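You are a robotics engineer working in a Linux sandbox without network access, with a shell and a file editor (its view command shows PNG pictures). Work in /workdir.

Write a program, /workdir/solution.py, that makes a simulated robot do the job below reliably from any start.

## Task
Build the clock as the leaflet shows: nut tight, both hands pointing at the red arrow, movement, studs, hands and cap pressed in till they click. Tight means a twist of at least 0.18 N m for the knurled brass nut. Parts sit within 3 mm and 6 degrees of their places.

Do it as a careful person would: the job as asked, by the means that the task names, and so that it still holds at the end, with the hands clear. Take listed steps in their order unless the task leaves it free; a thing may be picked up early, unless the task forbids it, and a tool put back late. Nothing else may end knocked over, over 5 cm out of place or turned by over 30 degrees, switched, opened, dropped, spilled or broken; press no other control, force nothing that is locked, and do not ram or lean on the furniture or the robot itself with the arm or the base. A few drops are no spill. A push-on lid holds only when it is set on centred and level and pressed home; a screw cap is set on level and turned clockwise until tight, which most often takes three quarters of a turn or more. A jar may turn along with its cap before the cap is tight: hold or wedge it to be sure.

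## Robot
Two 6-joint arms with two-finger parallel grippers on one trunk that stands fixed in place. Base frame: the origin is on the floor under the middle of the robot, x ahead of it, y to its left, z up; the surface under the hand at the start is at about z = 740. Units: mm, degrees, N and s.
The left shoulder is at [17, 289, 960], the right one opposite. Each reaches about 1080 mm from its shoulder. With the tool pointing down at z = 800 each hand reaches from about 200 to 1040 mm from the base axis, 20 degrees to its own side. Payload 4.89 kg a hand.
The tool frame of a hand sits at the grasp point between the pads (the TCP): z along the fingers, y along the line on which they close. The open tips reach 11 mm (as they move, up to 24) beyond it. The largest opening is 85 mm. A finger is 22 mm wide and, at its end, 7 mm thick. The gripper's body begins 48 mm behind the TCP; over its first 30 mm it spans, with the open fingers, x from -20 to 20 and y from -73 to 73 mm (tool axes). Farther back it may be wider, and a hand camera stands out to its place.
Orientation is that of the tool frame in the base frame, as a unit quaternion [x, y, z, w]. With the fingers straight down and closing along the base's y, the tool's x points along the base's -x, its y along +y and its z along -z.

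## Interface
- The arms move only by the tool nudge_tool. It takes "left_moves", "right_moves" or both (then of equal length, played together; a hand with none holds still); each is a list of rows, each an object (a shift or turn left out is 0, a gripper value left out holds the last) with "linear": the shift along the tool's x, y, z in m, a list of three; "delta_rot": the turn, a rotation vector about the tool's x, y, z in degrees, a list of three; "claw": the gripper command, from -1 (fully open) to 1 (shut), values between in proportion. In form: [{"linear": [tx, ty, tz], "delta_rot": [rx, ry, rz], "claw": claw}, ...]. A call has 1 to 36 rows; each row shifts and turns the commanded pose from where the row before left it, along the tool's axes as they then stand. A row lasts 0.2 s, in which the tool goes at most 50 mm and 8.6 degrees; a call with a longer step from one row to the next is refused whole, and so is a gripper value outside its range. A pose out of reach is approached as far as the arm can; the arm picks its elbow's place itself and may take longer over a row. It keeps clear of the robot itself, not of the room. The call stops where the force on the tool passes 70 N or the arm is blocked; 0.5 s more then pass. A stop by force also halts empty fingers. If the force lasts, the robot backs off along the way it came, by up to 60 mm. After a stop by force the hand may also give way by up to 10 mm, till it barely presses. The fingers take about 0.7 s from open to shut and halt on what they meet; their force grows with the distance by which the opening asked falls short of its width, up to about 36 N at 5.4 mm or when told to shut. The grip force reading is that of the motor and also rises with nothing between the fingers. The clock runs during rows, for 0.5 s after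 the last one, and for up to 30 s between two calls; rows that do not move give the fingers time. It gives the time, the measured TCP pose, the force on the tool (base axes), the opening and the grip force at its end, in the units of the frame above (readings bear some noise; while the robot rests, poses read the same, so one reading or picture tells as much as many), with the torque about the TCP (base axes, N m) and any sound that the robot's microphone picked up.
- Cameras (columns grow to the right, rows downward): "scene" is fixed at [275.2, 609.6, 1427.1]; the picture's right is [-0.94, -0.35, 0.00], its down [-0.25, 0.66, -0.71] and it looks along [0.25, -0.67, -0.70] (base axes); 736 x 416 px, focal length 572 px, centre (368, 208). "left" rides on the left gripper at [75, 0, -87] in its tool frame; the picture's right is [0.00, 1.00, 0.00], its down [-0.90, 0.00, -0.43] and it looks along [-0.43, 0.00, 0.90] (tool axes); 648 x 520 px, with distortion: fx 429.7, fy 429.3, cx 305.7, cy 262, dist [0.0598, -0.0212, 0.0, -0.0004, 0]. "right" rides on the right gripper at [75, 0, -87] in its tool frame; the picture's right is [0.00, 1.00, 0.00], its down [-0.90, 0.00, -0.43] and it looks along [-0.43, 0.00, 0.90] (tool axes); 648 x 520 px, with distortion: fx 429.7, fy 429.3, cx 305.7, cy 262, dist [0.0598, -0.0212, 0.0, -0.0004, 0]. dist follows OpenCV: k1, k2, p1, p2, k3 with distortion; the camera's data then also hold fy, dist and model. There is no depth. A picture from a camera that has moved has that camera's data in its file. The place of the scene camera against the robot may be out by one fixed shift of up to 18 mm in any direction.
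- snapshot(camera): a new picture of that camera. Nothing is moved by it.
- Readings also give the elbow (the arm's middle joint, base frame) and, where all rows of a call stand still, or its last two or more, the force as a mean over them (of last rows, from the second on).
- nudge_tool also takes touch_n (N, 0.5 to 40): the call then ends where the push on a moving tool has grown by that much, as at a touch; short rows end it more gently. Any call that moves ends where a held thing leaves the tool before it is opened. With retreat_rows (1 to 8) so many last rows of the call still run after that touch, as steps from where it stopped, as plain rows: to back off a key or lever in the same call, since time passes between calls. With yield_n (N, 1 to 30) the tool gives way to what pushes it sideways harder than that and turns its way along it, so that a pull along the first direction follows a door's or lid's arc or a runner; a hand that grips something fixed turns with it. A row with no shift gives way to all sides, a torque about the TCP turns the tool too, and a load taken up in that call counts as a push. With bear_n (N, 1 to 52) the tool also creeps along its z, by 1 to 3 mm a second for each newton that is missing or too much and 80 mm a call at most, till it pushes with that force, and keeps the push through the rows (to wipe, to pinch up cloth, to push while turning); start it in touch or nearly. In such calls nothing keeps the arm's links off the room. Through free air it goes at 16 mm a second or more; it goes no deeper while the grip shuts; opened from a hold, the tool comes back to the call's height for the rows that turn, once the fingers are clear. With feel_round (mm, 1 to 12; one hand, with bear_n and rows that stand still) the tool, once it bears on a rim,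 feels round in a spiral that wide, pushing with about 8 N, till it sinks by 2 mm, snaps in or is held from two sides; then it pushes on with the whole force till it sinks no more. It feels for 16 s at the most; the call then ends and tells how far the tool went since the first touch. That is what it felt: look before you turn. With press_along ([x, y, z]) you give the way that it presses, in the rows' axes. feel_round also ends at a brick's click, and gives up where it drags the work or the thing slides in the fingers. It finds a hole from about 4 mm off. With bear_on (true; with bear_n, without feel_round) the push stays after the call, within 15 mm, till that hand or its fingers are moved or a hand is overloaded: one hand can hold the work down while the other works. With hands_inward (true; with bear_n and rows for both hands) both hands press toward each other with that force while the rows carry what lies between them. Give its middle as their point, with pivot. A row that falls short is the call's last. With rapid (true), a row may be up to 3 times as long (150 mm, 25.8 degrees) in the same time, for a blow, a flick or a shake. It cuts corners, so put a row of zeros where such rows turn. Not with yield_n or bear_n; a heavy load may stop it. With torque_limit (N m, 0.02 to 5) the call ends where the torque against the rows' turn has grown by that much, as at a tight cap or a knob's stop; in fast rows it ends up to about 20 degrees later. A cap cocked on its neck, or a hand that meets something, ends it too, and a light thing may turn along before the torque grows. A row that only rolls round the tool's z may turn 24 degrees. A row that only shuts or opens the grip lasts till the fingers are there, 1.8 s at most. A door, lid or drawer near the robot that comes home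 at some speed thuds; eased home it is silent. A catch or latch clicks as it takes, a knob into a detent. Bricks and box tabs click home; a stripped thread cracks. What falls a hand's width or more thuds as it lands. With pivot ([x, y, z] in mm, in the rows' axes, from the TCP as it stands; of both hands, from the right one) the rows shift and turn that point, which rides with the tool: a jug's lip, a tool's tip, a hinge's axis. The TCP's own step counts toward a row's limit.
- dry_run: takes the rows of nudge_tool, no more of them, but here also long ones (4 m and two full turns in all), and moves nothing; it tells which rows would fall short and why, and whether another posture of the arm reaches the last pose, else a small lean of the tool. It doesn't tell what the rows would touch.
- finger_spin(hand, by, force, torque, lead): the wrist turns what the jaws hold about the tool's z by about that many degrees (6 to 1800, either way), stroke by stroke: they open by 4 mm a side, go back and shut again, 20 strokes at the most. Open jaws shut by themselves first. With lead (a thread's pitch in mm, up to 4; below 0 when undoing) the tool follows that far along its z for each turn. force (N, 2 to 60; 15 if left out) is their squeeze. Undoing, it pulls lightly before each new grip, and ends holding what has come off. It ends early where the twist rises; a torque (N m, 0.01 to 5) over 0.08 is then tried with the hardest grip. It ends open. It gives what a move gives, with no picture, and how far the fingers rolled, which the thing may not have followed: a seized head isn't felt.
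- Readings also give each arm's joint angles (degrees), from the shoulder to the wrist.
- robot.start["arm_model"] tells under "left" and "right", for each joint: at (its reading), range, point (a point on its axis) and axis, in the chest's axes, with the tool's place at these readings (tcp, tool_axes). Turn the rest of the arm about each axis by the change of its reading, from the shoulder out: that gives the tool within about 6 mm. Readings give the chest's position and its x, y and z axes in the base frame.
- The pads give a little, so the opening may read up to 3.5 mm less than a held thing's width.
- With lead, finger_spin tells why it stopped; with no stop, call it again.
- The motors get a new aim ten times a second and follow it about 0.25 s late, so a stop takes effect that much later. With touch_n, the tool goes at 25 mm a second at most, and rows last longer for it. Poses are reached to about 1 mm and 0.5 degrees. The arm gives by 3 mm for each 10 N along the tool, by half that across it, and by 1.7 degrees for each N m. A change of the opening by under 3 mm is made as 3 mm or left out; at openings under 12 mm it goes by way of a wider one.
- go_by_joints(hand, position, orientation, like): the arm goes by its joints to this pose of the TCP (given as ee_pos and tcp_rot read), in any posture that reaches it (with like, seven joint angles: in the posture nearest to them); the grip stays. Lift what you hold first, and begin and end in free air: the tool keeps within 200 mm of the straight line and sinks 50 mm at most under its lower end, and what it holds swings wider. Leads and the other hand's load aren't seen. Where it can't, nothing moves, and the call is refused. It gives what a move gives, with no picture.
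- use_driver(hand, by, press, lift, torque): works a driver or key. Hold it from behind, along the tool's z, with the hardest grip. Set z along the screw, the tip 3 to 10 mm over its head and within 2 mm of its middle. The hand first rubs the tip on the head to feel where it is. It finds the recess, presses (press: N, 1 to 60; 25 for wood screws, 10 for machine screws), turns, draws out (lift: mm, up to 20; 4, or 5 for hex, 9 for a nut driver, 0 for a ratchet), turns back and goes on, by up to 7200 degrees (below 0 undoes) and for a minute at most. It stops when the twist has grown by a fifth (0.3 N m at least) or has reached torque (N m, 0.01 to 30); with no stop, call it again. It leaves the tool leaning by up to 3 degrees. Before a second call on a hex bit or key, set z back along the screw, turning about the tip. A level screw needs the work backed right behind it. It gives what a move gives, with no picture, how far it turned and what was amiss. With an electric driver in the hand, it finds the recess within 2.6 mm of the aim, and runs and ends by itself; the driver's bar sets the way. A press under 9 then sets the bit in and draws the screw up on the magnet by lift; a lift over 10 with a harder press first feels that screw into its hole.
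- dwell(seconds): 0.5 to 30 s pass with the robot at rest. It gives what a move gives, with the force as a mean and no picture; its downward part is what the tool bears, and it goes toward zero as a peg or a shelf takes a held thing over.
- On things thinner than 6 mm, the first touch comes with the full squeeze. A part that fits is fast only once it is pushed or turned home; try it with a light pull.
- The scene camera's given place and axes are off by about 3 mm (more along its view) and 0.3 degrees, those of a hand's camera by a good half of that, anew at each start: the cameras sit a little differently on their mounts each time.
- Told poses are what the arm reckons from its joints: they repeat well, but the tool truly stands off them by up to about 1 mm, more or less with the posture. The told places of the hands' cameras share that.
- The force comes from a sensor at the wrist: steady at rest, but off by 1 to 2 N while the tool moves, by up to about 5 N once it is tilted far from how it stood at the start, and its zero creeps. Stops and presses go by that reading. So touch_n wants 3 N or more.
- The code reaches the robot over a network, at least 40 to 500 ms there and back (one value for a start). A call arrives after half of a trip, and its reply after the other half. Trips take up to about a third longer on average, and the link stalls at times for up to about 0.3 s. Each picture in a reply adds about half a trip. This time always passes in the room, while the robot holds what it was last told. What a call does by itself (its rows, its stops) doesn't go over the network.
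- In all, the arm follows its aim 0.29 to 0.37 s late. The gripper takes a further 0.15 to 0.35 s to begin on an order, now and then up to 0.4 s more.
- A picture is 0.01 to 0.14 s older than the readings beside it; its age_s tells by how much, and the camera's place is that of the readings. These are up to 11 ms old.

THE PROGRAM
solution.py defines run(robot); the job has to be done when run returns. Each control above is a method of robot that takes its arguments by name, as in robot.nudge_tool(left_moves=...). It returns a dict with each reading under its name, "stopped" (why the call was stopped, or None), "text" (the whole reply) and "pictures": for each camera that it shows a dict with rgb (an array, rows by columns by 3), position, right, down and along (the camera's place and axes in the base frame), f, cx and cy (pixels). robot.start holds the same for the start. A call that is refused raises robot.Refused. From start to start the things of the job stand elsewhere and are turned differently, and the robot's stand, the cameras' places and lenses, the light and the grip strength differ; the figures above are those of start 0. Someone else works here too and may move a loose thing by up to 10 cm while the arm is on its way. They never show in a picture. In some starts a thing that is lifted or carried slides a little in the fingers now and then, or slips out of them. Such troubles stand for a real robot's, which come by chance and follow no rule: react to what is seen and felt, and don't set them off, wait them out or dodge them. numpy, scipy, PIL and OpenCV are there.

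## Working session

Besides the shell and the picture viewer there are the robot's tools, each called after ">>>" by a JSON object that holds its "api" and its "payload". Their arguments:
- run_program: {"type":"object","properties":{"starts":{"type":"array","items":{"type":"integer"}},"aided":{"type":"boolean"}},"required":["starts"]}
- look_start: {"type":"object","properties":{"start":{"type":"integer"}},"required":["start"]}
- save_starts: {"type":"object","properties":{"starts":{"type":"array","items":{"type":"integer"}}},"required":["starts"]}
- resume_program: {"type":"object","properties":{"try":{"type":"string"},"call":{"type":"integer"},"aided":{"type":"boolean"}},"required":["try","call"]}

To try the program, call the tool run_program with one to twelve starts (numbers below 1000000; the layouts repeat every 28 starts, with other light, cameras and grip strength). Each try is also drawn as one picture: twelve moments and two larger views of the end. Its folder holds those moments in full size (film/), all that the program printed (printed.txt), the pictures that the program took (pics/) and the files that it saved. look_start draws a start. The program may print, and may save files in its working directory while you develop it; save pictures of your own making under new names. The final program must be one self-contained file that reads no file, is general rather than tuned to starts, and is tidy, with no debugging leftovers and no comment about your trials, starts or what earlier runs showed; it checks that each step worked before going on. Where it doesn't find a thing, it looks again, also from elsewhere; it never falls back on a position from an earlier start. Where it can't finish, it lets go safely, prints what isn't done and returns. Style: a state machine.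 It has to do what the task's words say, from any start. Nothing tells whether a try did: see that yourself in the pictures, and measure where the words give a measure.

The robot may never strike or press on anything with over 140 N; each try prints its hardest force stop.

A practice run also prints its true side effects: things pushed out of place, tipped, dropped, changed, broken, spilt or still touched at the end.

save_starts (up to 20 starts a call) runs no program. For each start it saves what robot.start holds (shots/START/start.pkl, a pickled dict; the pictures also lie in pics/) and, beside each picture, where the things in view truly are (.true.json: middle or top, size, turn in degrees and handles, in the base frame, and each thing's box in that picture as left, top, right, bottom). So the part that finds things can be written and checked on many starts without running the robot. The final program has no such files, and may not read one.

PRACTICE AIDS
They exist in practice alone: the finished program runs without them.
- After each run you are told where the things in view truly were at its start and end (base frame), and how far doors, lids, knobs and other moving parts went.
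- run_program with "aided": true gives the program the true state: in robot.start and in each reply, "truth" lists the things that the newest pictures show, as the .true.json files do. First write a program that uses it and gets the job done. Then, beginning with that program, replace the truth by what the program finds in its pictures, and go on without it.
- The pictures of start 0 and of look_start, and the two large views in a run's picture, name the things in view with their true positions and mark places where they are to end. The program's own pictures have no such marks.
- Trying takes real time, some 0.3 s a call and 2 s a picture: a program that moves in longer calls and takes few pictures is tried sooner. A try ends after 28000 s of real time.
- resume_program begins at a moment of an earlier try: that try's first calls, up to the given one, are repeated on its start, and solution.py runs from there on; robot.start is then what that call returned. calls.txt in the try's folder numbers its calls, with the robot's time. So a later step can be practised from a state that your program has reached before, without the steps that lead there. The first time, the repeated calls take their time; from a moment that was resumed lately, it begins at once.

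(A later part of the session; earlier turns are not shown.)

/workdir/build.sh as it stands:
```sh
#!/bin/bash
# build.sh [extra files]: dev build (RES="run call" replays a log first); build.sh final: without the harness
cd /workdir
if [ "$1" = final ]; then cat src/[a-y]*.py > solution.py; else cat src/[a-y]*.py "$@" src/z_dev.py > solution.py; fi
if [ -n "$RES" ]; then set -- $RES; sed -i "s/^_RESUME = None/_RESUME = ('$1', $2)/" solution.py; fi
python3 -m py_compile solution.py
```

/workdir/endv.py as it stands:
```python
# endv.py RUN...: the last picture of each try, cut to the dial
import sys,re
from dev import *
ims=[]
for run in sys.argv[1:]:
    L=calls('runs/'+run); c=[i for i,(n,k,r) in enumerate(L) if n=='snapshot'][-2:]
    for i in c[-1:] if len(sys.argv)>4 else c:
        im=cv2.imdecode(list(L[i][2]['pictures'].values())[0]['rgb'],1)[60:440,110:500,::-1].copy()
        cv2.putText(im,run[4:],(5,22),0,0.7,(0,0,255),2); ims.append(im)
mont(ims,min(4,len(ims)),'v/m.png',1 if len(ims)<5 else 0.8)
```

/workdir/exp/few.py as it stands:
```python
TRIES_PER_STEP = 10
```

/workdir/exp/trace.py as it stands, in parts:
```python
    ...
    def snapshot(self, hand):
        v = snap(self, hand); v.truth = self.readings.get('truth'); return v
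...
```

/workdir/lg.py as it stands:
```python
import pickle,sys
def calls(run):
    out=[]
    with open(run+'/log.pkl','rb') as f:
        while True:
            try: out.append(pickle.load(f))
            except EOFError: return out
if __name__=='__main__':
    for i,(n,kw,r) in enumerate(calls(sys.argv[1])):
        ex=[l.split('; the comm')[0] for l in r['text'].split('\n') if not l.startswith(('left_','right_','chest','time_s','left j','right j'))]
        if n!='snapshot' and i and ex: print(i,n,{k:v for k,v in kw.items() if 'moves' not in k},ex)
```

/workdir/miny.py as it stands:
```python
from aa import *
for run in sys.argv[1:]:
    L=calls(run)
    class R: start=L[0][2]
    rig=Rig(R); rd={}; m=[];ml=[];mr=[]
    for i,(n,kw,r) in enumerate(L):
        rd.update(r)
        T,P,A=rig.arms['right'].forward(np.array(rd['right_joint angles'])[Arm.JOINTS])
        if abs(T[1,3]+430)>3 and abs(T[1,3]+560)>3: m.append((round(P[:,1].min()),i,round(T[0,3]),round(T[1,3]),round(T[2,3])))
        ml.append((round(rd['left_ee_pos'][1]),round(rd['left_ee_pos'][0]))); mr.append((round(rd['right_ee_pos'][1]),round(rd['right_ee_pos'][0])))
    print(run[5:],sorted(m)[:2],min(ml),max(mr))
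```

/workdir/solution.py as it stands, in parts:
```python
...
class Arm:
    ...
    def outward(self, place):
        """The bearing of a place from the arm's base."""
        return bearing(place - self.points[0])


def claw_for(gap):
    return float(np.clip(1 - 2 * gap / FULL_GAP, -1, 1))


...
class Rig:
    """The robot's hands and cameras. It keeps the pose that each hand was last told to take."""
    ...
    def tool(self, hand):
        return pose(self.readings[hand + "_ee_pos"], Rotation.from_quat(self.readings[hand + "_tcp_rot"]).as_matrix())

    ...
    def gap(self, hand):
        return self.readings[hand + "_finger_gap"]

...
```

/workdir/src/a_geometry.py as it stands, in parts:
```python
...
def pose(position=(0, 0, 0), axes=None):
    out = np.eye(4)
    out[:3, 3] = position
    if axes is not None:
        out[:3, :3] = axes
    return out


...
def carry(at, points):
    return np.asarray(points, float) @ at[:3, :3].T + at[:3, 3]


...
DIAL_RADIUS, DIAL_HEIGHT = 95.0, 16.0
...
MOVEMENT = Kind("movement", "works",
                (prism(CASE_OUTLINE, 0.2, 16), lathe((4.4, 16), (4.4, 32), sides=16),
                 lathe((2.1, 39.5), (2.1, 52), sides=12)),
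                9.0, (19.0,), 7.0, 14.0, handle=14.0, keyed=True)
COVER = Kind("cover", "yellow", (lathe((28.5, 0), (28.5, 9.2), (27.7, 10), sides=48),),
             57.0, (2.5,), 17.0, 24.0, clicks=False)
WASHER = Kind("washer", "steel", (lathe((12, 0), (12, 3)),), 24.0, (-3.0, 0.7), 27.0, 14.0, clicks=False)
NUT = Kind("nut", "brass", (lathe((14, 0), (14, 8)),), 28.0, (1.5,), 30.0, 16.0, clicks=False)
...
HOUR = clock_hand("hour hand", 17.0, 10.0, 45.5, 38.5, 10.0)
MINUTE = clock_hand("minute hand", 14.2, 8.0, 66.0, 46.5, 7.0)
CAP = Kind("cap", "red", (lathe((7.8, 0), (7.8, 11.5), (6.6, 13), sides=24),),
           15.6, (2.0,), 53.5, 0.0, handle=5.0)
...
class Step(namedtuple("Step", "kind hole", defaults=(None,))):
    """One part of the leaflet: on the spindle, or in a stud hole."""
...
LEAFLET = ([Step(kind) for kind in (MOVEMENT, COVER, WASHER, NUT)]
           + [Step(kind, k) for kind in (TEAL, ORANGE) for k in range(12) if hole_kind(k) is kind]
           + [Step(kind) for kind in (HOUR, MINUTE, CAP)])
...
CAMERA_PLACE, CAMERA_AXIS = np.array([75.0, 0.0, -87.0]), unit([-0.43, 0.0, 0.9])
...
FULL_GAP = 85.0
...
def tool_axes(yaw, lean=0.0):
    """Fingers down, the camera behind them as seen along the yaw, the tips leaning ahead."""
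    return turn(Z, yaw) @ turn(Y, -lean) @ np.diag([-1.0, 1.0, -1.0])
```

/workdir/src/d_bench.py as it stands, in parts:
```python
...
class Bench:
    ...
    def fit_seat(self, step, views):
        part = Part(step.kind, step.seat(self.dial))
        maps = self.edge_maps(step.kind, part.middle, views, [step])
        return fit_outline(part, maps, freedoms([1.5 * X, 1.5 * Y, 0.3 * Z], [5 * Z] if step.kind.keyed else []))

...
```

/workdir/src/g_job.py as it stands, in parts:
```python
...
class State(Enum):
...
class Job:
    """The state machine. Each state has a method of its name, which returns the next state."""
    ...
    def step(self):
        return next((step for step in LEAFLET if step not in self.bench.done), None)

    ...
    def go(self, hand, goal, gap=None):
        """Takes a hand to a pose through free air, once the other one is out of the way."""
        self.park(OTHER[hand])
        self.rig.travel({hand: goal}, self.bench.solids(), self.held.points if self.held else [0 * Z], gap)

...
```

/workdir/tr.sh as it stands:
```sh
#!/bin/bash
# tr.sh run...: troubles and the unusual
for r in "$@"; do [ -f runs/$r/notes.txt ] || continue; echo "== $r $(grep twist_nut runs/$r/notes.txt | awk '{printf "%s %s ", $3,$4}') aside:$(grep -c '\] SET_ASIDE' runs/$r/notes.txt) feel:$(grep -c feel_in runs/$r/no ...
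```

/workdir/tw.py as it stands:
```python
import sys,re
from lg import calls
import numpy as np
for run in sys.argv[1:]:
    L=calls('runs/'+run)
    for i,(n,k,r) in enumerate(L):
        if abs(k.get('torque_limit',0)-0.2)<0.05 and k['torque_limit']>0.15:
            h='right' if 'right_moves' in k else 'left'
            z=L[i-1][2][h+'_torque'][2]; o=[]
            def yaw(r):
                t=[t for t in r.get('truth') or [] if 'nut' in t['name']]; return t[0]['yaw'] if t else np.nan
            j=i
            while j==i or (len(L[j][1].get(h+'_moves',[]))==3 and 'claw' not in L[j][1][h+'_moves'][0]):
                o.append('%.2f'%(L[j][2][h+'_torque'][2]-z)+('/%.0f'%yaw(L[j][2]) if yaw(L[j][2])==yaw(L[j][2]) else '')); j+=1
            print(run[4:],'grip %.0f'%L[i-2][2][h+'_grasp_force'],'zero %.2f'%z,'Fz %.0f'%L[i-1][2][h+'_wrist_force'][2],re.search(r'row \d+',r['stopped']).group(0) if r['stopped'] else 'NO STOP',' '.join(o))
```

```bash
cd /workdir && ./tr.sh $(ls runs | grep ^035) | cut -c1-200; python3 tw.py $(ls runs | grep ^035); python3 endv.py $(ls runs | grep ^035); python3 miny.py runs/035*
```

```text
== 035_start118 True 0.20  aside:2 feel:4 -2.0 -0.6  [477] PRESS hour hand t860; 0
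[526] The clock is built.
== 035_start122 True 0.27  aside:4 feel:6 1.4 -0.2   0
[255] orange 1: it slipped out of the fingers
[506] orange 11: a move fell short: stopped in row 7 (right hand): the held thing left the tool
[625] The clock is built.
== 035_start124 True 0.27  aside:0 feel:9 -0.4 -1.0   0
[308] orange 5: the orange stud has been moved
[527] The clock is built.
== 035_start126 True 0.33  aside:1 feel:5 -1.5 -0.2   0
[322] orange 7: the orange stud has been moved
[530] The clock is built.
== 035_start129 True 0.28  aside:3 feel:5 -1.5 -1.1  [568] PRESS orange stud at; 0
[101] nut: the nut has been moved
[580] The clock is built.
== 035_start132 True 0.23  aside:0 feel:9 -2.1 0.5   0
[107] nut: a move fell short: stopped in row 5 (right hand): the held thing left the tool
[540] The clock is built.
== 035_start133 True 0.25  aside:0 feel:6 0.4 0.6   0
[67] cover: the cover has been moved
[540] The clock is built.
== 035_start135 True 0.29  aside:2 feel:10 1.8 1.0   0
[561] The clock is built.
start118 grip 29 zero 0.01 Fz 4 row 8 -0.17 0.16 0.17 0.15 0.16 0.19 0.18 0.19 0.17 0.15 0.13
start122 grip 34 zero 0.02 Fz 7 row 4 -0.12 0.15 0.16 0.19 0.19 0.18 0.15 0.21 0.22 0.19 0.17
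start124 grip 43 zero -0.01 Fz 5 row 3 -0.18 0.16 0.20 0.28
start126 grip 42 zero 0.00 Fz 3 row 4 -0.13 0.16 0.21 0.23 0.27 0.33
start129 grip 31 zero -0.01 Fz 6 row 3 -0.16 0.18 0.22 0.23 0.22 0.22 0.21 0.25 0.29
start132 grip 33 zero 0.01 Fz 4 row 3 -0.19 0.21 0.17 0.20 0.14 0.16 0.12 0.17 0.20 0.18 0.17
start133 grip 35 zero -0.05 Fz 4 row 4 -0.05 0.17 0.22 0.24 0.30
start135 grip 35 zero 0.00 Fz 7 row 3 -0.28 0.19 0.26 0.27 0.26 0.20 0.17 0.20 0.20 0.24 0.22
035_start118 [(-491, 507, 657, -381, 834), (-491, 508, 657, -381, 834)] (-58, 764) (67, 717)
035_start122 [(-506, 514, 777, -395, 1035), (-506, 515, 777, -395, 1035)] (-47, 602) (97, 644)
035_start124 [(-491, 511, 446, -424, 813), (-491, 512, 446, -424, 813)] (-64, 594) (55, 654)
035_start126 [(-484, 9, 777, -370, 1036), (-484, 10, 777, -370, 1036)] (-226, 534) (109, 736)
035_start129 [(-485, 96, 540, -380, 832), (-485, 97, 540, -380, 832)] (-101, 807) (30, 725)
035_start132 [(-485, 9, 778, -370, 1037), (-485, 10, 778, -370, 1037)] (-52, 782) (85, 842)
035_start133 [(-485, 9, 777, -370, 1037), (-485, 10, 777, -370, 1037)] (-56, 706) (97, 739)
035_start135 [(-488, 540, 639, -379, 836), (-488, 541, 639, -379, 836)] (-28, 500) (318, 573)
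```

View /workdir/v/m.png

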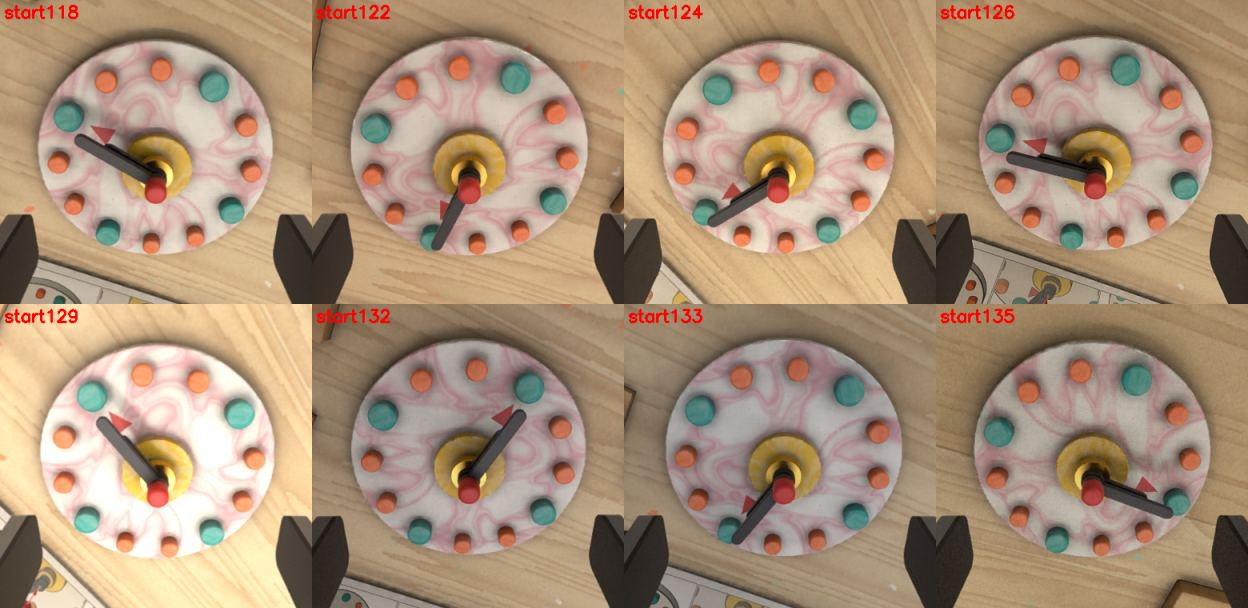

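```bash
cd /workdir && cat > ck.py <<'E'
import sys,re,collections
from lg import calls
for run in sys.argv[1:]:
    L=calls('runs/'+run); heard=collections.Counter(); F=0
    for n,k,r in L[1:]:
        for l in r['text'].split('\n'):
            if l.startswith('heard'): heard[l[:40]]+=1
    o=[];last=None
    for i,(n,k,r) in enumerate(L):
        T={t['name']:t for t in r.get('truth') or []}
        nut=T.get('knurled brass nut'); d=T.get('marbled clock dial')
        if nut and d and abs(nut['centre'][2]-774)<0.6:
            rel=(nut['yaw']-d['yaw']+180)%360-180
            if rel!=last and (k.get('torque_limit') or len(k.get('right_moves',k.get('left_moves',[])))>3): o.append('%d:%.0f%s'%(i,rel,'L%.2f'%k['torque_limit'] if 'torque_limit' in k else '')); last=rel
    print(run,dict(heard),' '.join(o[:7]))
E
python3 ck.py $(ls runs | grep '^035\|^033_start\(67\|83\|69\|72\)\|^032\|^030')
```

```text
030_start33 {'heard: snap': 16, 'heard: thud': 1} 136:-78L0.12 152:-82
030_start38 {'heard: snap': 16} 
030_start42 {'heard: snap': 16} 
030_start45 {'heard: snap': 16} 
030_start47 {'heard: snap': 8} 
030_start48 {'heard: snap': 16} 
030_start49 {'heard: snap': 16, 'heard: thud': 1} 137:-99L0.12 139:-98 142:-100L0.20 148:-109 167:-110 256:-109 324:-110
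030_start50 {'heard: snap': 16} 
032_start51 {'heard: snap': 16} 
032_start52 {'heard: snap': 16} 136:-59L0.12 141:-63L0.20 148:-75 249:-76 267:-75
032_start53 {'heard: snap': 16} 
032_start54 {'heard: snap': 16} 
032_start56 {'heard: snap': 16} 
032_start59 {'heard: snap': 16} 
032_start60 {'heard: snap': 16} 
032_start75 {'heard: snap': 16} 
033_start67 {'heard: snap': 16} 132:99L0.12 134:101 137:87L0.20 148:78 326:79
033_start69 {'heard: snap': 16} 
033_start72 {'heard: snap': 16} 
033_start83 {'heard: snap': 16} 158:-37L0.12 160:-32 163:-43L0.20 174:-53
035_start118 {'heard: snap': 16} 
035_start122 {'heard: snap': 16} 
035_start124 {'heard: snap': 16} 
035_start126 {'heard: snap': 16} 
035_start129 {'heard: snap': 16} 
035_start132 {'heard: snap': 16} 
035_start133 {'heard: snap': 16} 
035_start135 {'heard: snap': 16} 
```

```bash
cd /workdir && python3 tw.py 032_start52 030_start49 030_start33 031_start45 030_start45; python3 - <<'E'
from lg import calls
for run,a,b in (('032_start52',134,150),('030_start49',135,150),('033_start83',156,176),('031_start45',0,999)):
    print(run); o=[]
    for i,(n,k,r) in enumerate(calls('runs/'+run)):
        T={t['name']:t for t in r.get('truth') or []}
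        nut=T.get('knurled brass nut'); d=T.get('marbled clock dial')
        h='right' if 'right_moves' in k else 'left'
        if a<=i<=b and nut and n=='nudge_tool' and abs(nut['centre'][2]-774)<.6: o.append('%d:%.0f/%.2f'%(i,nut['yaw']-d['yaw'],r[h+'_torque'][2]))
    print(' '.join(o[-26:]))
E
grep -B6 -A3 "thud" runs/030_start33/notes.txt runs/030_start49/notes.txt | cut -c1-170 | head; ./tr.sh 030_start33 030_start49
```

```text
start52 grip 38 zero -0.02 Fz 3 row 3 -0.05/-154 0.16/-157 0.21/-161 0.26/-164 0.37/-166
start49 grip 43 zero 0.02 Fz 5 row 3 -0.17/158 0.22/155 0.24/151 0.28/149
start33 grip 33 zero 0.01 Fz 6 row 3 -0.29/-163 0.22/-163 0.22/-163 0.23/-164 0.20/-164 0.17/-164 0.17/-165 0.24/-165 0.23/-165 0.19/-166 0.19/-166
start45 grip 25 zero 0.01 Fz 6 row 10 -0.20 0.15 0.17 0.14 0.10 0.08 0.12 0.13 0.13 0.12 0.10
start45 grip 25 zero 0.01 Fz 6 row 10 -0.20 0.15 0.17 0.14 0.10 0.08 0.12 0.13 0.13 0.12 0.10
032_start52
136:-59/-0.11 137:-59/0.01 138:-59/0.00 139:-59/-0.02 140:-59/-0.02 141:-63/-0.07 142:-66/0.14 143:-70/0.19 144:-73/0.24 145:-75/0.35 146:-75/0.03 147:-75/0.00 148:-75/0.01 150:-75/0.02
030_start49
137:261/-0.17 138:262/0.01 139:262/0.00 140:262/0.01 141:262/0.02 142:260/-0.15 143:257/0.24 144:253/0.26 145:251/0.30 146:251/0.02 147:251/0.00 148:251/0.01 150:251/-0.01
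033_start83
158:-37/-0.07 159:-32/0.00 160:-32/0.00 161:-32/0.00 162:-32/0.01 163:-43/-0.12 164:-45/0.14 165:-47/0.18 166:-48/0.15 167:-49/0.16 168:-49/0.17 169:-50/0.18 170:-50/0.22 171:-51/0.16 172:-51/0.14 173:-51/0.12 174:-53/0.14 175:-53/0.01 176:-53/-0.01
031_start45
179:18/0.01 180:6/0.01 181:354/-0.01 182:342/0.02 183:339/0.02 184:336/0.04 185:333/0.03 186:330/0.03 187:327/0.05 188:324/0.07 189:322/0.07 190:319/0.08 191:316/0.11 192:315/0.12 193:313/0.12 194:312/0.16 195:311/0.19 196:310/0.18 197:310/0.15 198:309/0.13 199:309/0.11 200:309/0.13 201:309/0.14 202:308/0.19 203:308/0.17 204:307/0.17
== 030_start33 True 0.27  aside:5 feel:6 -0.6 -0.1   0
[279] orange 4: a move was stopped: stopped in row 9 (right hand): the held thing left the tool
[440] orange 10: it slipped out of the fingers
[526] orange 11: a move was stopped: stopped in row 4 (right hand): the held thing left the tool
[628] The clock is built.
== 030_start49 True 0.30  aside:0 feel:9 -0.7 -0.2   0
[387] orange 10: the orange stud has been moved
[506] cap: a move was stopped: stopped in row 9 (right hand): the held thing left the tool
[539] cap: it slipped out of the fingers
[584] The clock is built.
```

```bash
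cd /workdir && ls exp; grep -H "left the tool\|slipped\|shifted in" runs/0[23]*/notes.txt | sed 's/runs.//; s/.notes.txt//; s/ stud at.*clock//' | awk -F'[]:]' '{print $1, $3}' | sort -u -k2 -k1 | awk '{a[$2]=a[$2]" "$1} END{for(k in a) print k, a[k]}'; grep -H "been moved\|isn't where" runs/0[23]*/notes.txt | sed 's/runs.//; s/.notes.txt//; s/ stud at.*clock//' | awk -F'[]:]' '{print $1, $3}' | awk '{a[$2]=a[$2]" "$1} END{for(k in a) print "moved", k, a[k]}'; cat src/b_vision.py | sed -n 1,325p
```

```text
common.py
e1.py
e2.py
e3.py
e4.py
few.py
hard.py
nutx.py
nuty.py
old33.py
s1.py
trace.py
orange  024_start1 024_start15 026_start34 026_start36 030_start33 033_start67 035_start122
cap  030_start49
washer  023_start1
nut  035_start132
movement  026_start36
hour  025_start13 026_start46
top  029_start30
cover  025_start35 026_start34
teal  025_start13
moved orange  025_start35 026_start30 026_start46 030_start49 030_start50 035_start124 035_start126
moved nut  035_start129
moved movement  032_start56 032_start59 033_start69
moved washer  023_start1
moved cover  032_start51 035_start133
moved teal  024_start1 030_start48


# ---------------------------------------------------------------- pictures

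def log_colours(rgb):
    """Redness, yellowness and lightness of each pixel; the first two don't change in shade."""
    r, g, b = np.moveaxis(np.log(rgb + 4.0), -1, 0)
    return np.stack([r - g, g - b, g])


def least(*terms):
    return np.minimum.reduce(terms)


def darkness(red, yellow, light):
    return least(-0.42 - light - red, -0.45 - 0.35 * (light + red) - 2.2 * yellow,
                 0.25 - np.abs(red + 0.15), yellow + 0.65)


# Each rule is positive on its colour; the arguments are taken against the table's wood.
COLOURS = {
    "teal": lambda red, yellow, light: -0.40 - red,
    "orange": lambda red, yellow, light: least(red - 0.25, yellow + 0.07, 0.22 + 0.55 * red - yellow),
    "red": lambda red, yellow, light: least(red - 0.42, 0.02 - yellow + 0.08 * red),
    "yellow": lambda red, yellow, light: least(yellow - 0.15, 0.05 + 0.6 * yellow - red),
    "brass": lambda red, yellow, light: least(yellow - 0.22, 0.6 * yellow - 0.05 - red),
    "steel": lambda red, yellow, light: least(-0.10 - yellow - 0.5 * red, 0.35 - np.abs(red)),
    "pale": lambda red, yellow, light: least(-0.15 - yellow, red + 0.35, light + 0.55),
    "wood": lambda red, yellow, light: least(0.1 - np.abs(red), 0.13 - np.abs(yellow), light + 0.45),
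    "hole": lambda red, yellow, light: -0.8 - light,
    "dark": darkness,
    "works": lambda red, yellow, light: np.maximum.reduce([
        darkness(red, yellow, light), least(-0.95 - light, 0.3 - red), least(yellow - 0.2, 0.9 * yellow - red)]),
}


def fill_holes(mask, largest):
    for contour in cv2.findContours(mask, cv2.RETR_LIST, cv2.CHAIN_APPROX_SIMPLE)[0]:
        if 0 < cv2.contourArea(contour, True) < largest:
            cv2.drawContours(mask, [contour], -1, 1, -1)
    return mask


class View:
    """One picture of a hand's camera, freed of distortion, with the place it was taken from."""

    def __init__(self, picture, hand, tool, gap, wood=None):
        self.hand, self.tool, self.gap = hand, tool, gap
        self.lens = np.array([[picture["f"], 0, picture["cx"]],
                              [0, picture["fy"], picture["cy"]], [0, 0, 1.0]])
        rgb = cv2.undistort(np.ascontiguousarray(picture["rgb"]), self.lens,
                            np.array(picture["dist"], float))
        self.rgb = cv2.GaussianBlur(rgb.astype(np.float32), (0, 0), 0.7)
        self.told = pose(picture["position"], frame(np.array(picture["along"], float),
                                                    np.array(picture["right"], float)))
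        self.correct(np.zeros(6))
        self.wood = np.median(log_colours(self.rgb[self.clear_pixels(8)]), axis=1) if wood is None else wood
        self.last_score = {}

    def correct(self, fix):
        """Applies the error of the camera's mount: a shift in tool axes and a turn of its own."""
        self.position = self.told[:3, 3] + self.tool[:3, :3] @ fix[:3]
        self.axes = self.told[:3, :3] @ turn(fix[3:], 1.0)
        self.matrix = self.lens @ self.axes.T

    def clear_pixels(self, margin):
        """The pixels that lie within the picture and that the fingers don't cover."""
        frame_ = np.ones(self.rgb.shape[:2], np.uint8)
        frame_[8:-8, 9:-9] = 0
        return (frame_ | self.paint([carry(self.tool, piece) for piece in finger_pieces(self.gap)], margin)) == 0

    @cached_property
    def clear(self):
        return self.clear_pixels(4)

    def project(self, points):
        p = (np.asarray(points, float) - self.position) @ self.matrix.T
        return p[..., :2] / np.maximum(p[..., 2:], 1.0)

    def on_level(self, pixel, z):
        ray = np.linalg.solve(self.matrix, [pixel[0], pixel[1], 1.0])
        return self.position + ray * (z - self.position[2]) / min(ray[2], -0.05)

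    def pixel_size(self, point):
        return max(float((point - self.position) @ self.axes[:, 2]), 1.0) / self.lens[0, 0]

    def sample(self, image, points):
        u, v = np.moveaxis(np.rint(self.project(points)).astype(int), -1, 0)
        return image[np.clip(v, 0, image.shape[0] - 1), np.clip(u, 0, image.shape[1] - 1)]

    def sees(self, points):
        return self.sample(self.clear, points)

    def paint(self, pieces, margin):
        """The pixels that these convex pieces cover, and so many more round them."""
        canvas = np.zeros(self.rgb.shape[:2], np.uint8)
        for piece in pieces:
            hull = cv2.convexHull(np.clip(self.project(piece), -4000, 4000).astype(np.float32))
            cv2.fillConvexPoly(canvas, np.rint(hull * 16).astype(np.int32), 1, shift=4)
        return cv2.dilate(canvas, np.ones((2 * margin + 1,) * 2, np.uint8))

    def score(self, colour):
        if colour not in self.last_score:
            against_wood = log_colours(self.rgb) - self.wood[:, None, None]
            self.last_score = {colour: COLOURS[colour](*against_wood).astype(np.float32)}
        return self.last_score[colour]

    def mask(self, colour):
        return ((self.score(colour) > 0) & self.clear).astype(np.uint8)

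    def flatten(self, image, corner, size, step):
        """The image as it lies on the level of corner, with columns along x and rows along y."""
        to_pixels = self.matrix @ np.column_stack([X * step, Y * step, corner - self.position])
        return cv2.warpPerspective(image, to_pixels, size, flags=cv2.INTER_LINEAR | cv2.WARP_INVERSE_MAP)

    def blobs(self, colour, z):
        """Place on level z and area of each patch of this colour."""
        mask = cv2.morphologyEx(self.mask(colour), cv2.MORPH_OPEN, np.ones((3, 3), np.uint8))
        for contour in cv2.findContours(mask, cv2.RETR_CCOMP, cv2.CHAIN_APPROX_NONE)[0]:
            m = cv2.moments(contour)
            if m["m00"] > 12 and cv2.contourArea(contour, True) < 0:
                place = self.on_level((m["m10"] / m["m00"], m["m01"] / m["m00"]), z)
                yield place, (m["m00"] + 0.5 * len(contour)) * self.pixel_size(place) ** 2

    def washers(self, centre, reach):
        """Places of washers on the level of centre, the clearest first. They mirror all, so only their rims tell."""
        step = max(0.4, 0.8 * self.pixel_size(centre))
        corner, size, half = centre - reach * (X + Y), (int(2 * reach / step),) * 2, int(14 / step)
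        along_y, along_x = np.gradient(self.flatten(np.log(self.rgb + 4.0), corner, size, step), step, axis=(0, 1))
        edges = ((along_x + 1j * along_y) ** 2).sum(2)
        edges /= np.abs(edges) + 0.03 ** 2
        rows, columns = np.mgrid[-half:half + 1, -half:half + 1] * step
        rims = []
        for radius in (WASHER.radius, WASHER_BORE / 2):
            ring = np.exp(-((np.hypot(rows, columns) - radius) / 0.7) ** 2)
            ring = ring / ring.sum() * np.exp(2j * np.arctan2(rows, columns))
            rims.append(cv2.filter2D(edges.real, -1, ring.real) + cv2.filter2D(edges.imag, -1, ring.imag))
        match = (rims[0] + rims[1]) * (least(*rims) > 0.35)
        peaks = np.argwhere((match > 0) & (match >= cv2.dilate(match, np.ones((half, half)))))
        face = np.array([radius * heading(a) for radius in (7.0, 10.3) for a in range(0, 360, 20)])
        places = [corner + step * np.r_[column, row, 0] for row, column in sorted(peaks, key=lambda at: -match[tuple(at)])]
        return [place for place in places if (self.sample(self.score("steel"), place + face) > 0).mean() > 0.8]

    def spots(self, kind):
        """The pixels at the middles of whole patches that have the colour, girth and length of this kind."""
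        centre = self.on_level(self.lens[:2, 2], TABLE + 12)
        step = self.pixel_size(centre)
        if kind is WASHER:
            yield from (self.project(place) for place in self.washers(centre, 380 * step) if self.sees(place))
            return
        mask = fill_holes(cv2.medianBlur(self.mask(kind.colour), 3), 400 / step ** 2)
        depth = cv2.GaussianBlur(cv2.distanceTransform(mask, cv2.DIST_L2, 5), (0, 0), 1.5 / step)
        narrowest = kind.radius * (0.25 if kind is MOVEMENT else 0.45)
        peaks = depth >= cv2.dilate(depth, np.ones((2 * int(narrowest / step) + 3,) * 2, np.uint8))
        length = np.ptp(kind.points, axis=0).max()
        shortest, longest = (0.85, 1.16) if kind in (HOUR, MINUTE) else (0.6, 2.6 if kind.pin else 1.6)
        cut_off = cv2.dilate(1 - self.clear.astype(np.uint8), np.ones((5, 5), np.uint8)) > 0
        count, labels, boxes, _ = cv2.connectedComponentsWithStats(mask)
        for label in range(1, count):
            x, y, w, h, area = boxes[label]
            patch = labels[y:y + h, x:x + w] == label
            hollow = np.median(self.score(kind.colour)[y:y + h, x:x + w][patch]) < 0.02
            if area * step ** 2 < narrowest ** 2 or hollow or cut_off[y:y + h, x:x + w][patch].any():
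                continue
            hull = cv2.convexHull(cv2.findNonZero(patch.astype(np.uint8)))[:, 0] + (x, y)
            rim = np.float32([self.on_level(pixel, TABLE + 12)[:2] for pixel in hull])
            inner = depth[y:y + h, x:x + w] * patch
            girth = inner.max() * self.pixel_size(self.on_level((x + w / 2, y + h / 2), TABLE + 12))
            if narrowest < girth < 1.35 * kind.radius and shortest < 2 * cv2.minEnclosingCircle(rim)[1] / length < longest:
                tops = peaks[y:y + h, x:x + w] & (inner >= (0.75 if kind.pin else 1.0) * inner.max())
                yield from cv2.connectedComponentsWithStats(tops.astype(np.uint8))[3][1:] + (x, y)


def coverage(views, colour, corner, size, step):
    """For a grid on the level of corner: how many views show the colour there, and how many see it."""
    return (sum(view.flatten(view.mask(colour).astype(np.float32), corner, size, step) for view in views),
            sum(view.flatten(view.clear.astype(np.float32), corner, size, step) for view in views))


# ---------------------------------------------------------------- fitting outlines

class EdgeMap:
    """Signed distance in mm to the edge of a colour, in the piece of a view round a point.

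    The edge can't be seen behind the solids, nor next to the alike pieces, which have its colour.
    """

    def __init__(self, view, kind, point, solids=(), alike=()):
        reach = kind.size + 14
        self.view, self.step = view, view.pixel_size(point)
        self.blur = 0.3 + 0.5 * self.step
        bundle = point + np.vstack([0 * Z, reach * np.eye(3), -reach * np.eye(3)])
        self.solids = [solid for solid in solids if solid.crossed(view.position, bundle).any()
                       or solid.clearance(point[None], 2 * reach) < 2 * reach]
        self.merged = view.paint(alike, 3) > 0
        half = int(min(reach / self.step * 1.3, 330)) + 6
        self.zoom = 3 if half < 60 else 2
        self.corner = np.rint(view.project(point)) - half
        window = np.array([[1 / self.zoom, 0, self.corner[0]], [0, 1 / self.zoom, self.corner[1]]])
        if kind is WASHER:
            top = point + kind.middle * Z
            score = view.paint([place - kind.top * Z + kind.points for place in view.washers(top, reach)[:1]], 0) - 0.6
        else:
            score = view.score(kind.colour)
        score, clear = (cv2.warpAffine(np.float32(image), window, (2 * half * self.zoom,) * 2, borderValue=-1,
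                                       flags=cv2.INTER_LINEAR | cv2.WARP_INVERSE_MAP) for image in (score, view.clear))
        mask = cv2.medianBlur((score > 0).astype(np.uint8), 5)
        mask |= fill_holes(mask & (clear > 0.5), 150 / (self.step / self.zoom) ** 2)
        outside = cv2.distanceTransform(1 - mask, cv2.DIST_L2, 5)
        inside = cv2.distanceTransform(mask, cv2.DIST_L2, 5)
        signed = np.clip(np.where(mask > 0, 0.5 - inside, outside - 0.5), -500, 500)
        self.field = cv2.GaussianBlur((signed * self.step / self.zoom).astype(np.float32), (0, 0), 1.0)

    def hidden(self, points):
        eye = self.view.position
        just_before = points + (eye - points) * 2.0 / np.linalg.norm(eye - points, axis=1, keepdims=True)
        return np.any([self.view.sample(self.merged, points)]
                      + [solid.crossed(eye, just_before) for solid in self.solids], axis=0)

    def distance(self, points):
        at = ((self.view.project(points) - self.corner) * self.zoom).astype(np.float32)
        return cv2.remap(self.field, at[..., 0], at[..., 1], cv2.INTER_LINEAR,
                         borderMode=cv2.BORDER_REPLICATE).astype(float)


def outline(view, pieces, spacing):
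    """Points of the pieces that lie on their joint outline in the view."""
    hulls, rims = [], []
    for piece in pieces:
        pixels = view.project(piece)
        order = cv2.convexHull(pixels.astype(np.float32), returnPoints=False).ravel()
        ring = np.append(order, order[0])
        edges = np.diff(pixels[ring], axis=0)
        lengths = np.hypot(*edges.T) + 1e-9
        run = np.append(0, np.cumsum(lengths))
        marks = np.linspace(0, run[-1], max(8, int(run[-1] / spacing)), endpoint=False)
        rims.append(np.column_stack([np.interp(marks, run, piece[ring, i]) for i in range(3)]))
        normals = np.column_stack([edges[:, 1], -edges[:, 0]]) / lengths[:, None]
        hulls.append((normals, (normals * pixels[order]).sum(1)))
    kept = []
    for i, rim in enumerate(rims):
        pixels, free = view.project(rim), np.ones(len(rim), bool)
        for j, (normals, offsets) in enumerate(hulls):
            if j != i:
                free &= (pixels @ normals.T - offsets).max(1) > 0.5
        kept.append(rim[free])
    return np.vstack(kept)


def moved_by(at, pivot, change):
    """The pose shifted by change[:3] and turned about the pivot by change[3:]."""
    spin = turn(change[3:], 1.0)
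    return pose(pivot + change[:3] + spin @ (at[:3, 3] - pivot), spin @ at[:3, :3])


def freedoms(shifts=(), turns=()):
    """Rows of six numbers: the shifts and turns by which a part is likely to be out."""
    return np.array([np.r_[s, 0, 0, 0] for s in shifts] + [np.r_[0, 0, 0, t] for t in turns])


def fit_outline(part, maps, freedom, rounds=10):
    """Moves the part till its outline lies on the edges in the maps, which blur may have swollen a little.

    The result's misfit runs from 0 (all of the outline found) to 1 (none of it).
    """
    kind, pivot = part.kind, part.middle
    probes = 0.3 / (np.linalg.norm(freedom[:, :3], axis=1) + np.linalg.norm(freedom[:, 3:], axis=1) * kind.size / 57)
    amounts, swell = np.zeros(len(freedom)), 0.0
    for i in range(rounds + 1):
        at = moved_by(part.pose, pivot, amounts @ freedom)
        pieces = Part(kind, at).pieces
        nearby = [np.eye(4)] + [moved_by(part.pose, pivot, amounts @ freedom + row * probe) @ inverse(at)
                                for row, probe in zip(freedom, probes) if i < rounds]
        found, widths, in_view = [], [], 0
        for edges in maps:
            points = outline(edges.view, pieces, max(1.5, kind.size / 24 / edges.step))
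            points = points[edges.view.sees(points)]
            in_view += len(points)
            points = points[~edges.hidden(points)]
            if len(points):
                found.append(edges.distance(np.stack([carry(near, points) for near in nearby])))
                widths.append(np.full(len(points), edges.blur))
        if sum(map(len, widths)) < 10:
            return Part(kind, at, 1.0)
        found, widths = np.hstack(found), np.concatenate(widths)
        errors = found[0] + swell * widths
        if i == rounds:
            loose = 2 * widths if rounds else 6 * widths
            missed = np.sum(errors ** 2 / (errors ** 2 + loose ** 2)) + 0.4 * (in_view - len(errors))
            return Part(kind, at, float(missed / in_view + 0.05 * swell ** 2))
        slopes = np.column_stack([(found[1:] - found[0]).T / probes, widths])
        soft = widths * max(1.0, 6.0 * 0.7 ** i)
        weights = 1 / (1 + (errors / soft) ** 2) / (3 * widths) ** 2
        stiffness = np.append(np.ones(len(amounts)), 4.0)
        system = slopes.T @ (slopes * weights[:, None]) + np.diag(stiffness)
        change = np.linalg.solve(system, slopes.T @ (errors * weights) + stiffness * np.append(amounts, swell))
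        amounts, swell = amounts - change[:-1], float(np.clip(swell - change[-1], -1, 1))


def resting_axes(kind):
    """The ways in which a part of this kind may rest, each as a list of axes that differ by their turn."""
    def tipped(tilt, step, rolls=(0,)):
        return [turn(Z, a) @ turn(Y, tilt) @ turn(Z, roll) for a in range(0, 360, step) for roll in rolls]

    if kind is MOVEMENT:
        return [tipped(0, 15)] + [tipped(90, 20, (roll,)) for roll in (0, 90, 180, 270, 45, -45)]
    if kind.keyed:
        return [tipped(0, 10)]
    if kind.pin:
        return [tipped(0, 360), tipped(180, 360), tipped(92, 30), tipped(58, 30)]
    return [tipped(0, 360)] + ([tipped(90, 30)] if kind is CAP else [])


def resting_fits(kind, view, pixel, level, maps):
    """Fits to the maps for a part that shows at the pixel, in each way that it may rest on the level."""
    slide = [8 * X, 8 * Y, (1.0 if len(maps) > 1 else 0.2) * Z]
    on_foot = [(ways, -((kind.points - Z * kind.middle) @ ways[0][2]).min()) for ways in resting_axes(kind)]
    hanging = [([np.eye(3)], kind.middle)] if kind.pin and level > TABLE + PIN else []
    for ways, depth in on_foot + hanging:
        middle = view.on_level(pixel, level + depth)
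        guesses = [Part(kind, pose(middle - axes[:, 2] * kind.middle, axes)) for axes in ways]
        guesses.sort(key=lambda guess: fit_outline(guess, maps, freedoms(slide), 0).misfit)
        for guess in guesses[:1 + len(ways) // 8]:
            fit = fit_outline(guess, maps, freedoms(slide, [25 * Z] if len(ways) > 1 else []), 8)
            yield Part(kind, shifted(fit.pose, max(0.0, middle[2] - fit.middle[2]) * Z), fit.misfit)
```

```bash
cd /workdir && cat > exp/drop.py <<'E'

# ---- practice only: lets go of each part once on its way, and leaves the studs out
import random as _random
_DROP = {MOVEMENT, COVER, WASHER, NUT, HOUR, MINUTE, CAP}
_armed = [None]
Job.step = property(lambda self: next((s for s in LEAFLET if s not in self.bench.done and not s.kind.pin), None))
_set_in, _call = Job.set_in, Rig.call
def _dset_in(self):
    if self.step.kind in _DROP:
        _DROP.discard(self.step.kind); _armed[0] = self.hand
    return _set_in(self)
def _dcall(self, control, **a):
    h = _armed[0]
    if h and control == 'nudge_tool' and h + '_moves' in a:
        rows = a[h + '_moves']; _armed[0] = None
        rnd = _random.Random(int(self.tool(h)[0, 3] * 10))
        k = rnd.randrange(max(1, len(rows) - 1))
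        print('   DROP at row', k, 'of', len(rows))
        rows[k]['claw'] = claw_for(min(85, self.gap(h) + 14))
        rows += [{}] * max(0, min(36, k + 6) - len(rows)); rows[:] = [dict(r) for r in rows]
        rows[min(k + 4, len(rows) - 1)]['claw'] = 1.0
        r = _call(self, control, **a)
        _call(self, control, **{h + '_moves': [{'claw': 1.0}]})
        return r
    return _call(self, control, **a)
Job.set_in, Rig.call = _dset_in, _dcall
def _inspect(self):
    top = carry(self.bench.dial, DIAL_HEIGHT * Z); hand = "left" if top[1] > 0 else "right"
    for yaw in (-40, 40):
        axes = tool_axes(self.rig.arms[hand].outward(top) / 2 + yaw)
        self.go(hand, pose(top - axes @ (280 * CAMERA_AXIS + CAMERA_PLACE), axes), FULL_GAP); v = self.rig.snapshot(hand)
    for k in (HOUR, MINUTE, CAP): self.bench.fit_seat(Step(k), [v])
    return State.FINISH
Job.inspect = _inspect
E
./build.sh exp/drop.py exp/trace.py exp/few.py
```

```text
(no output)
```

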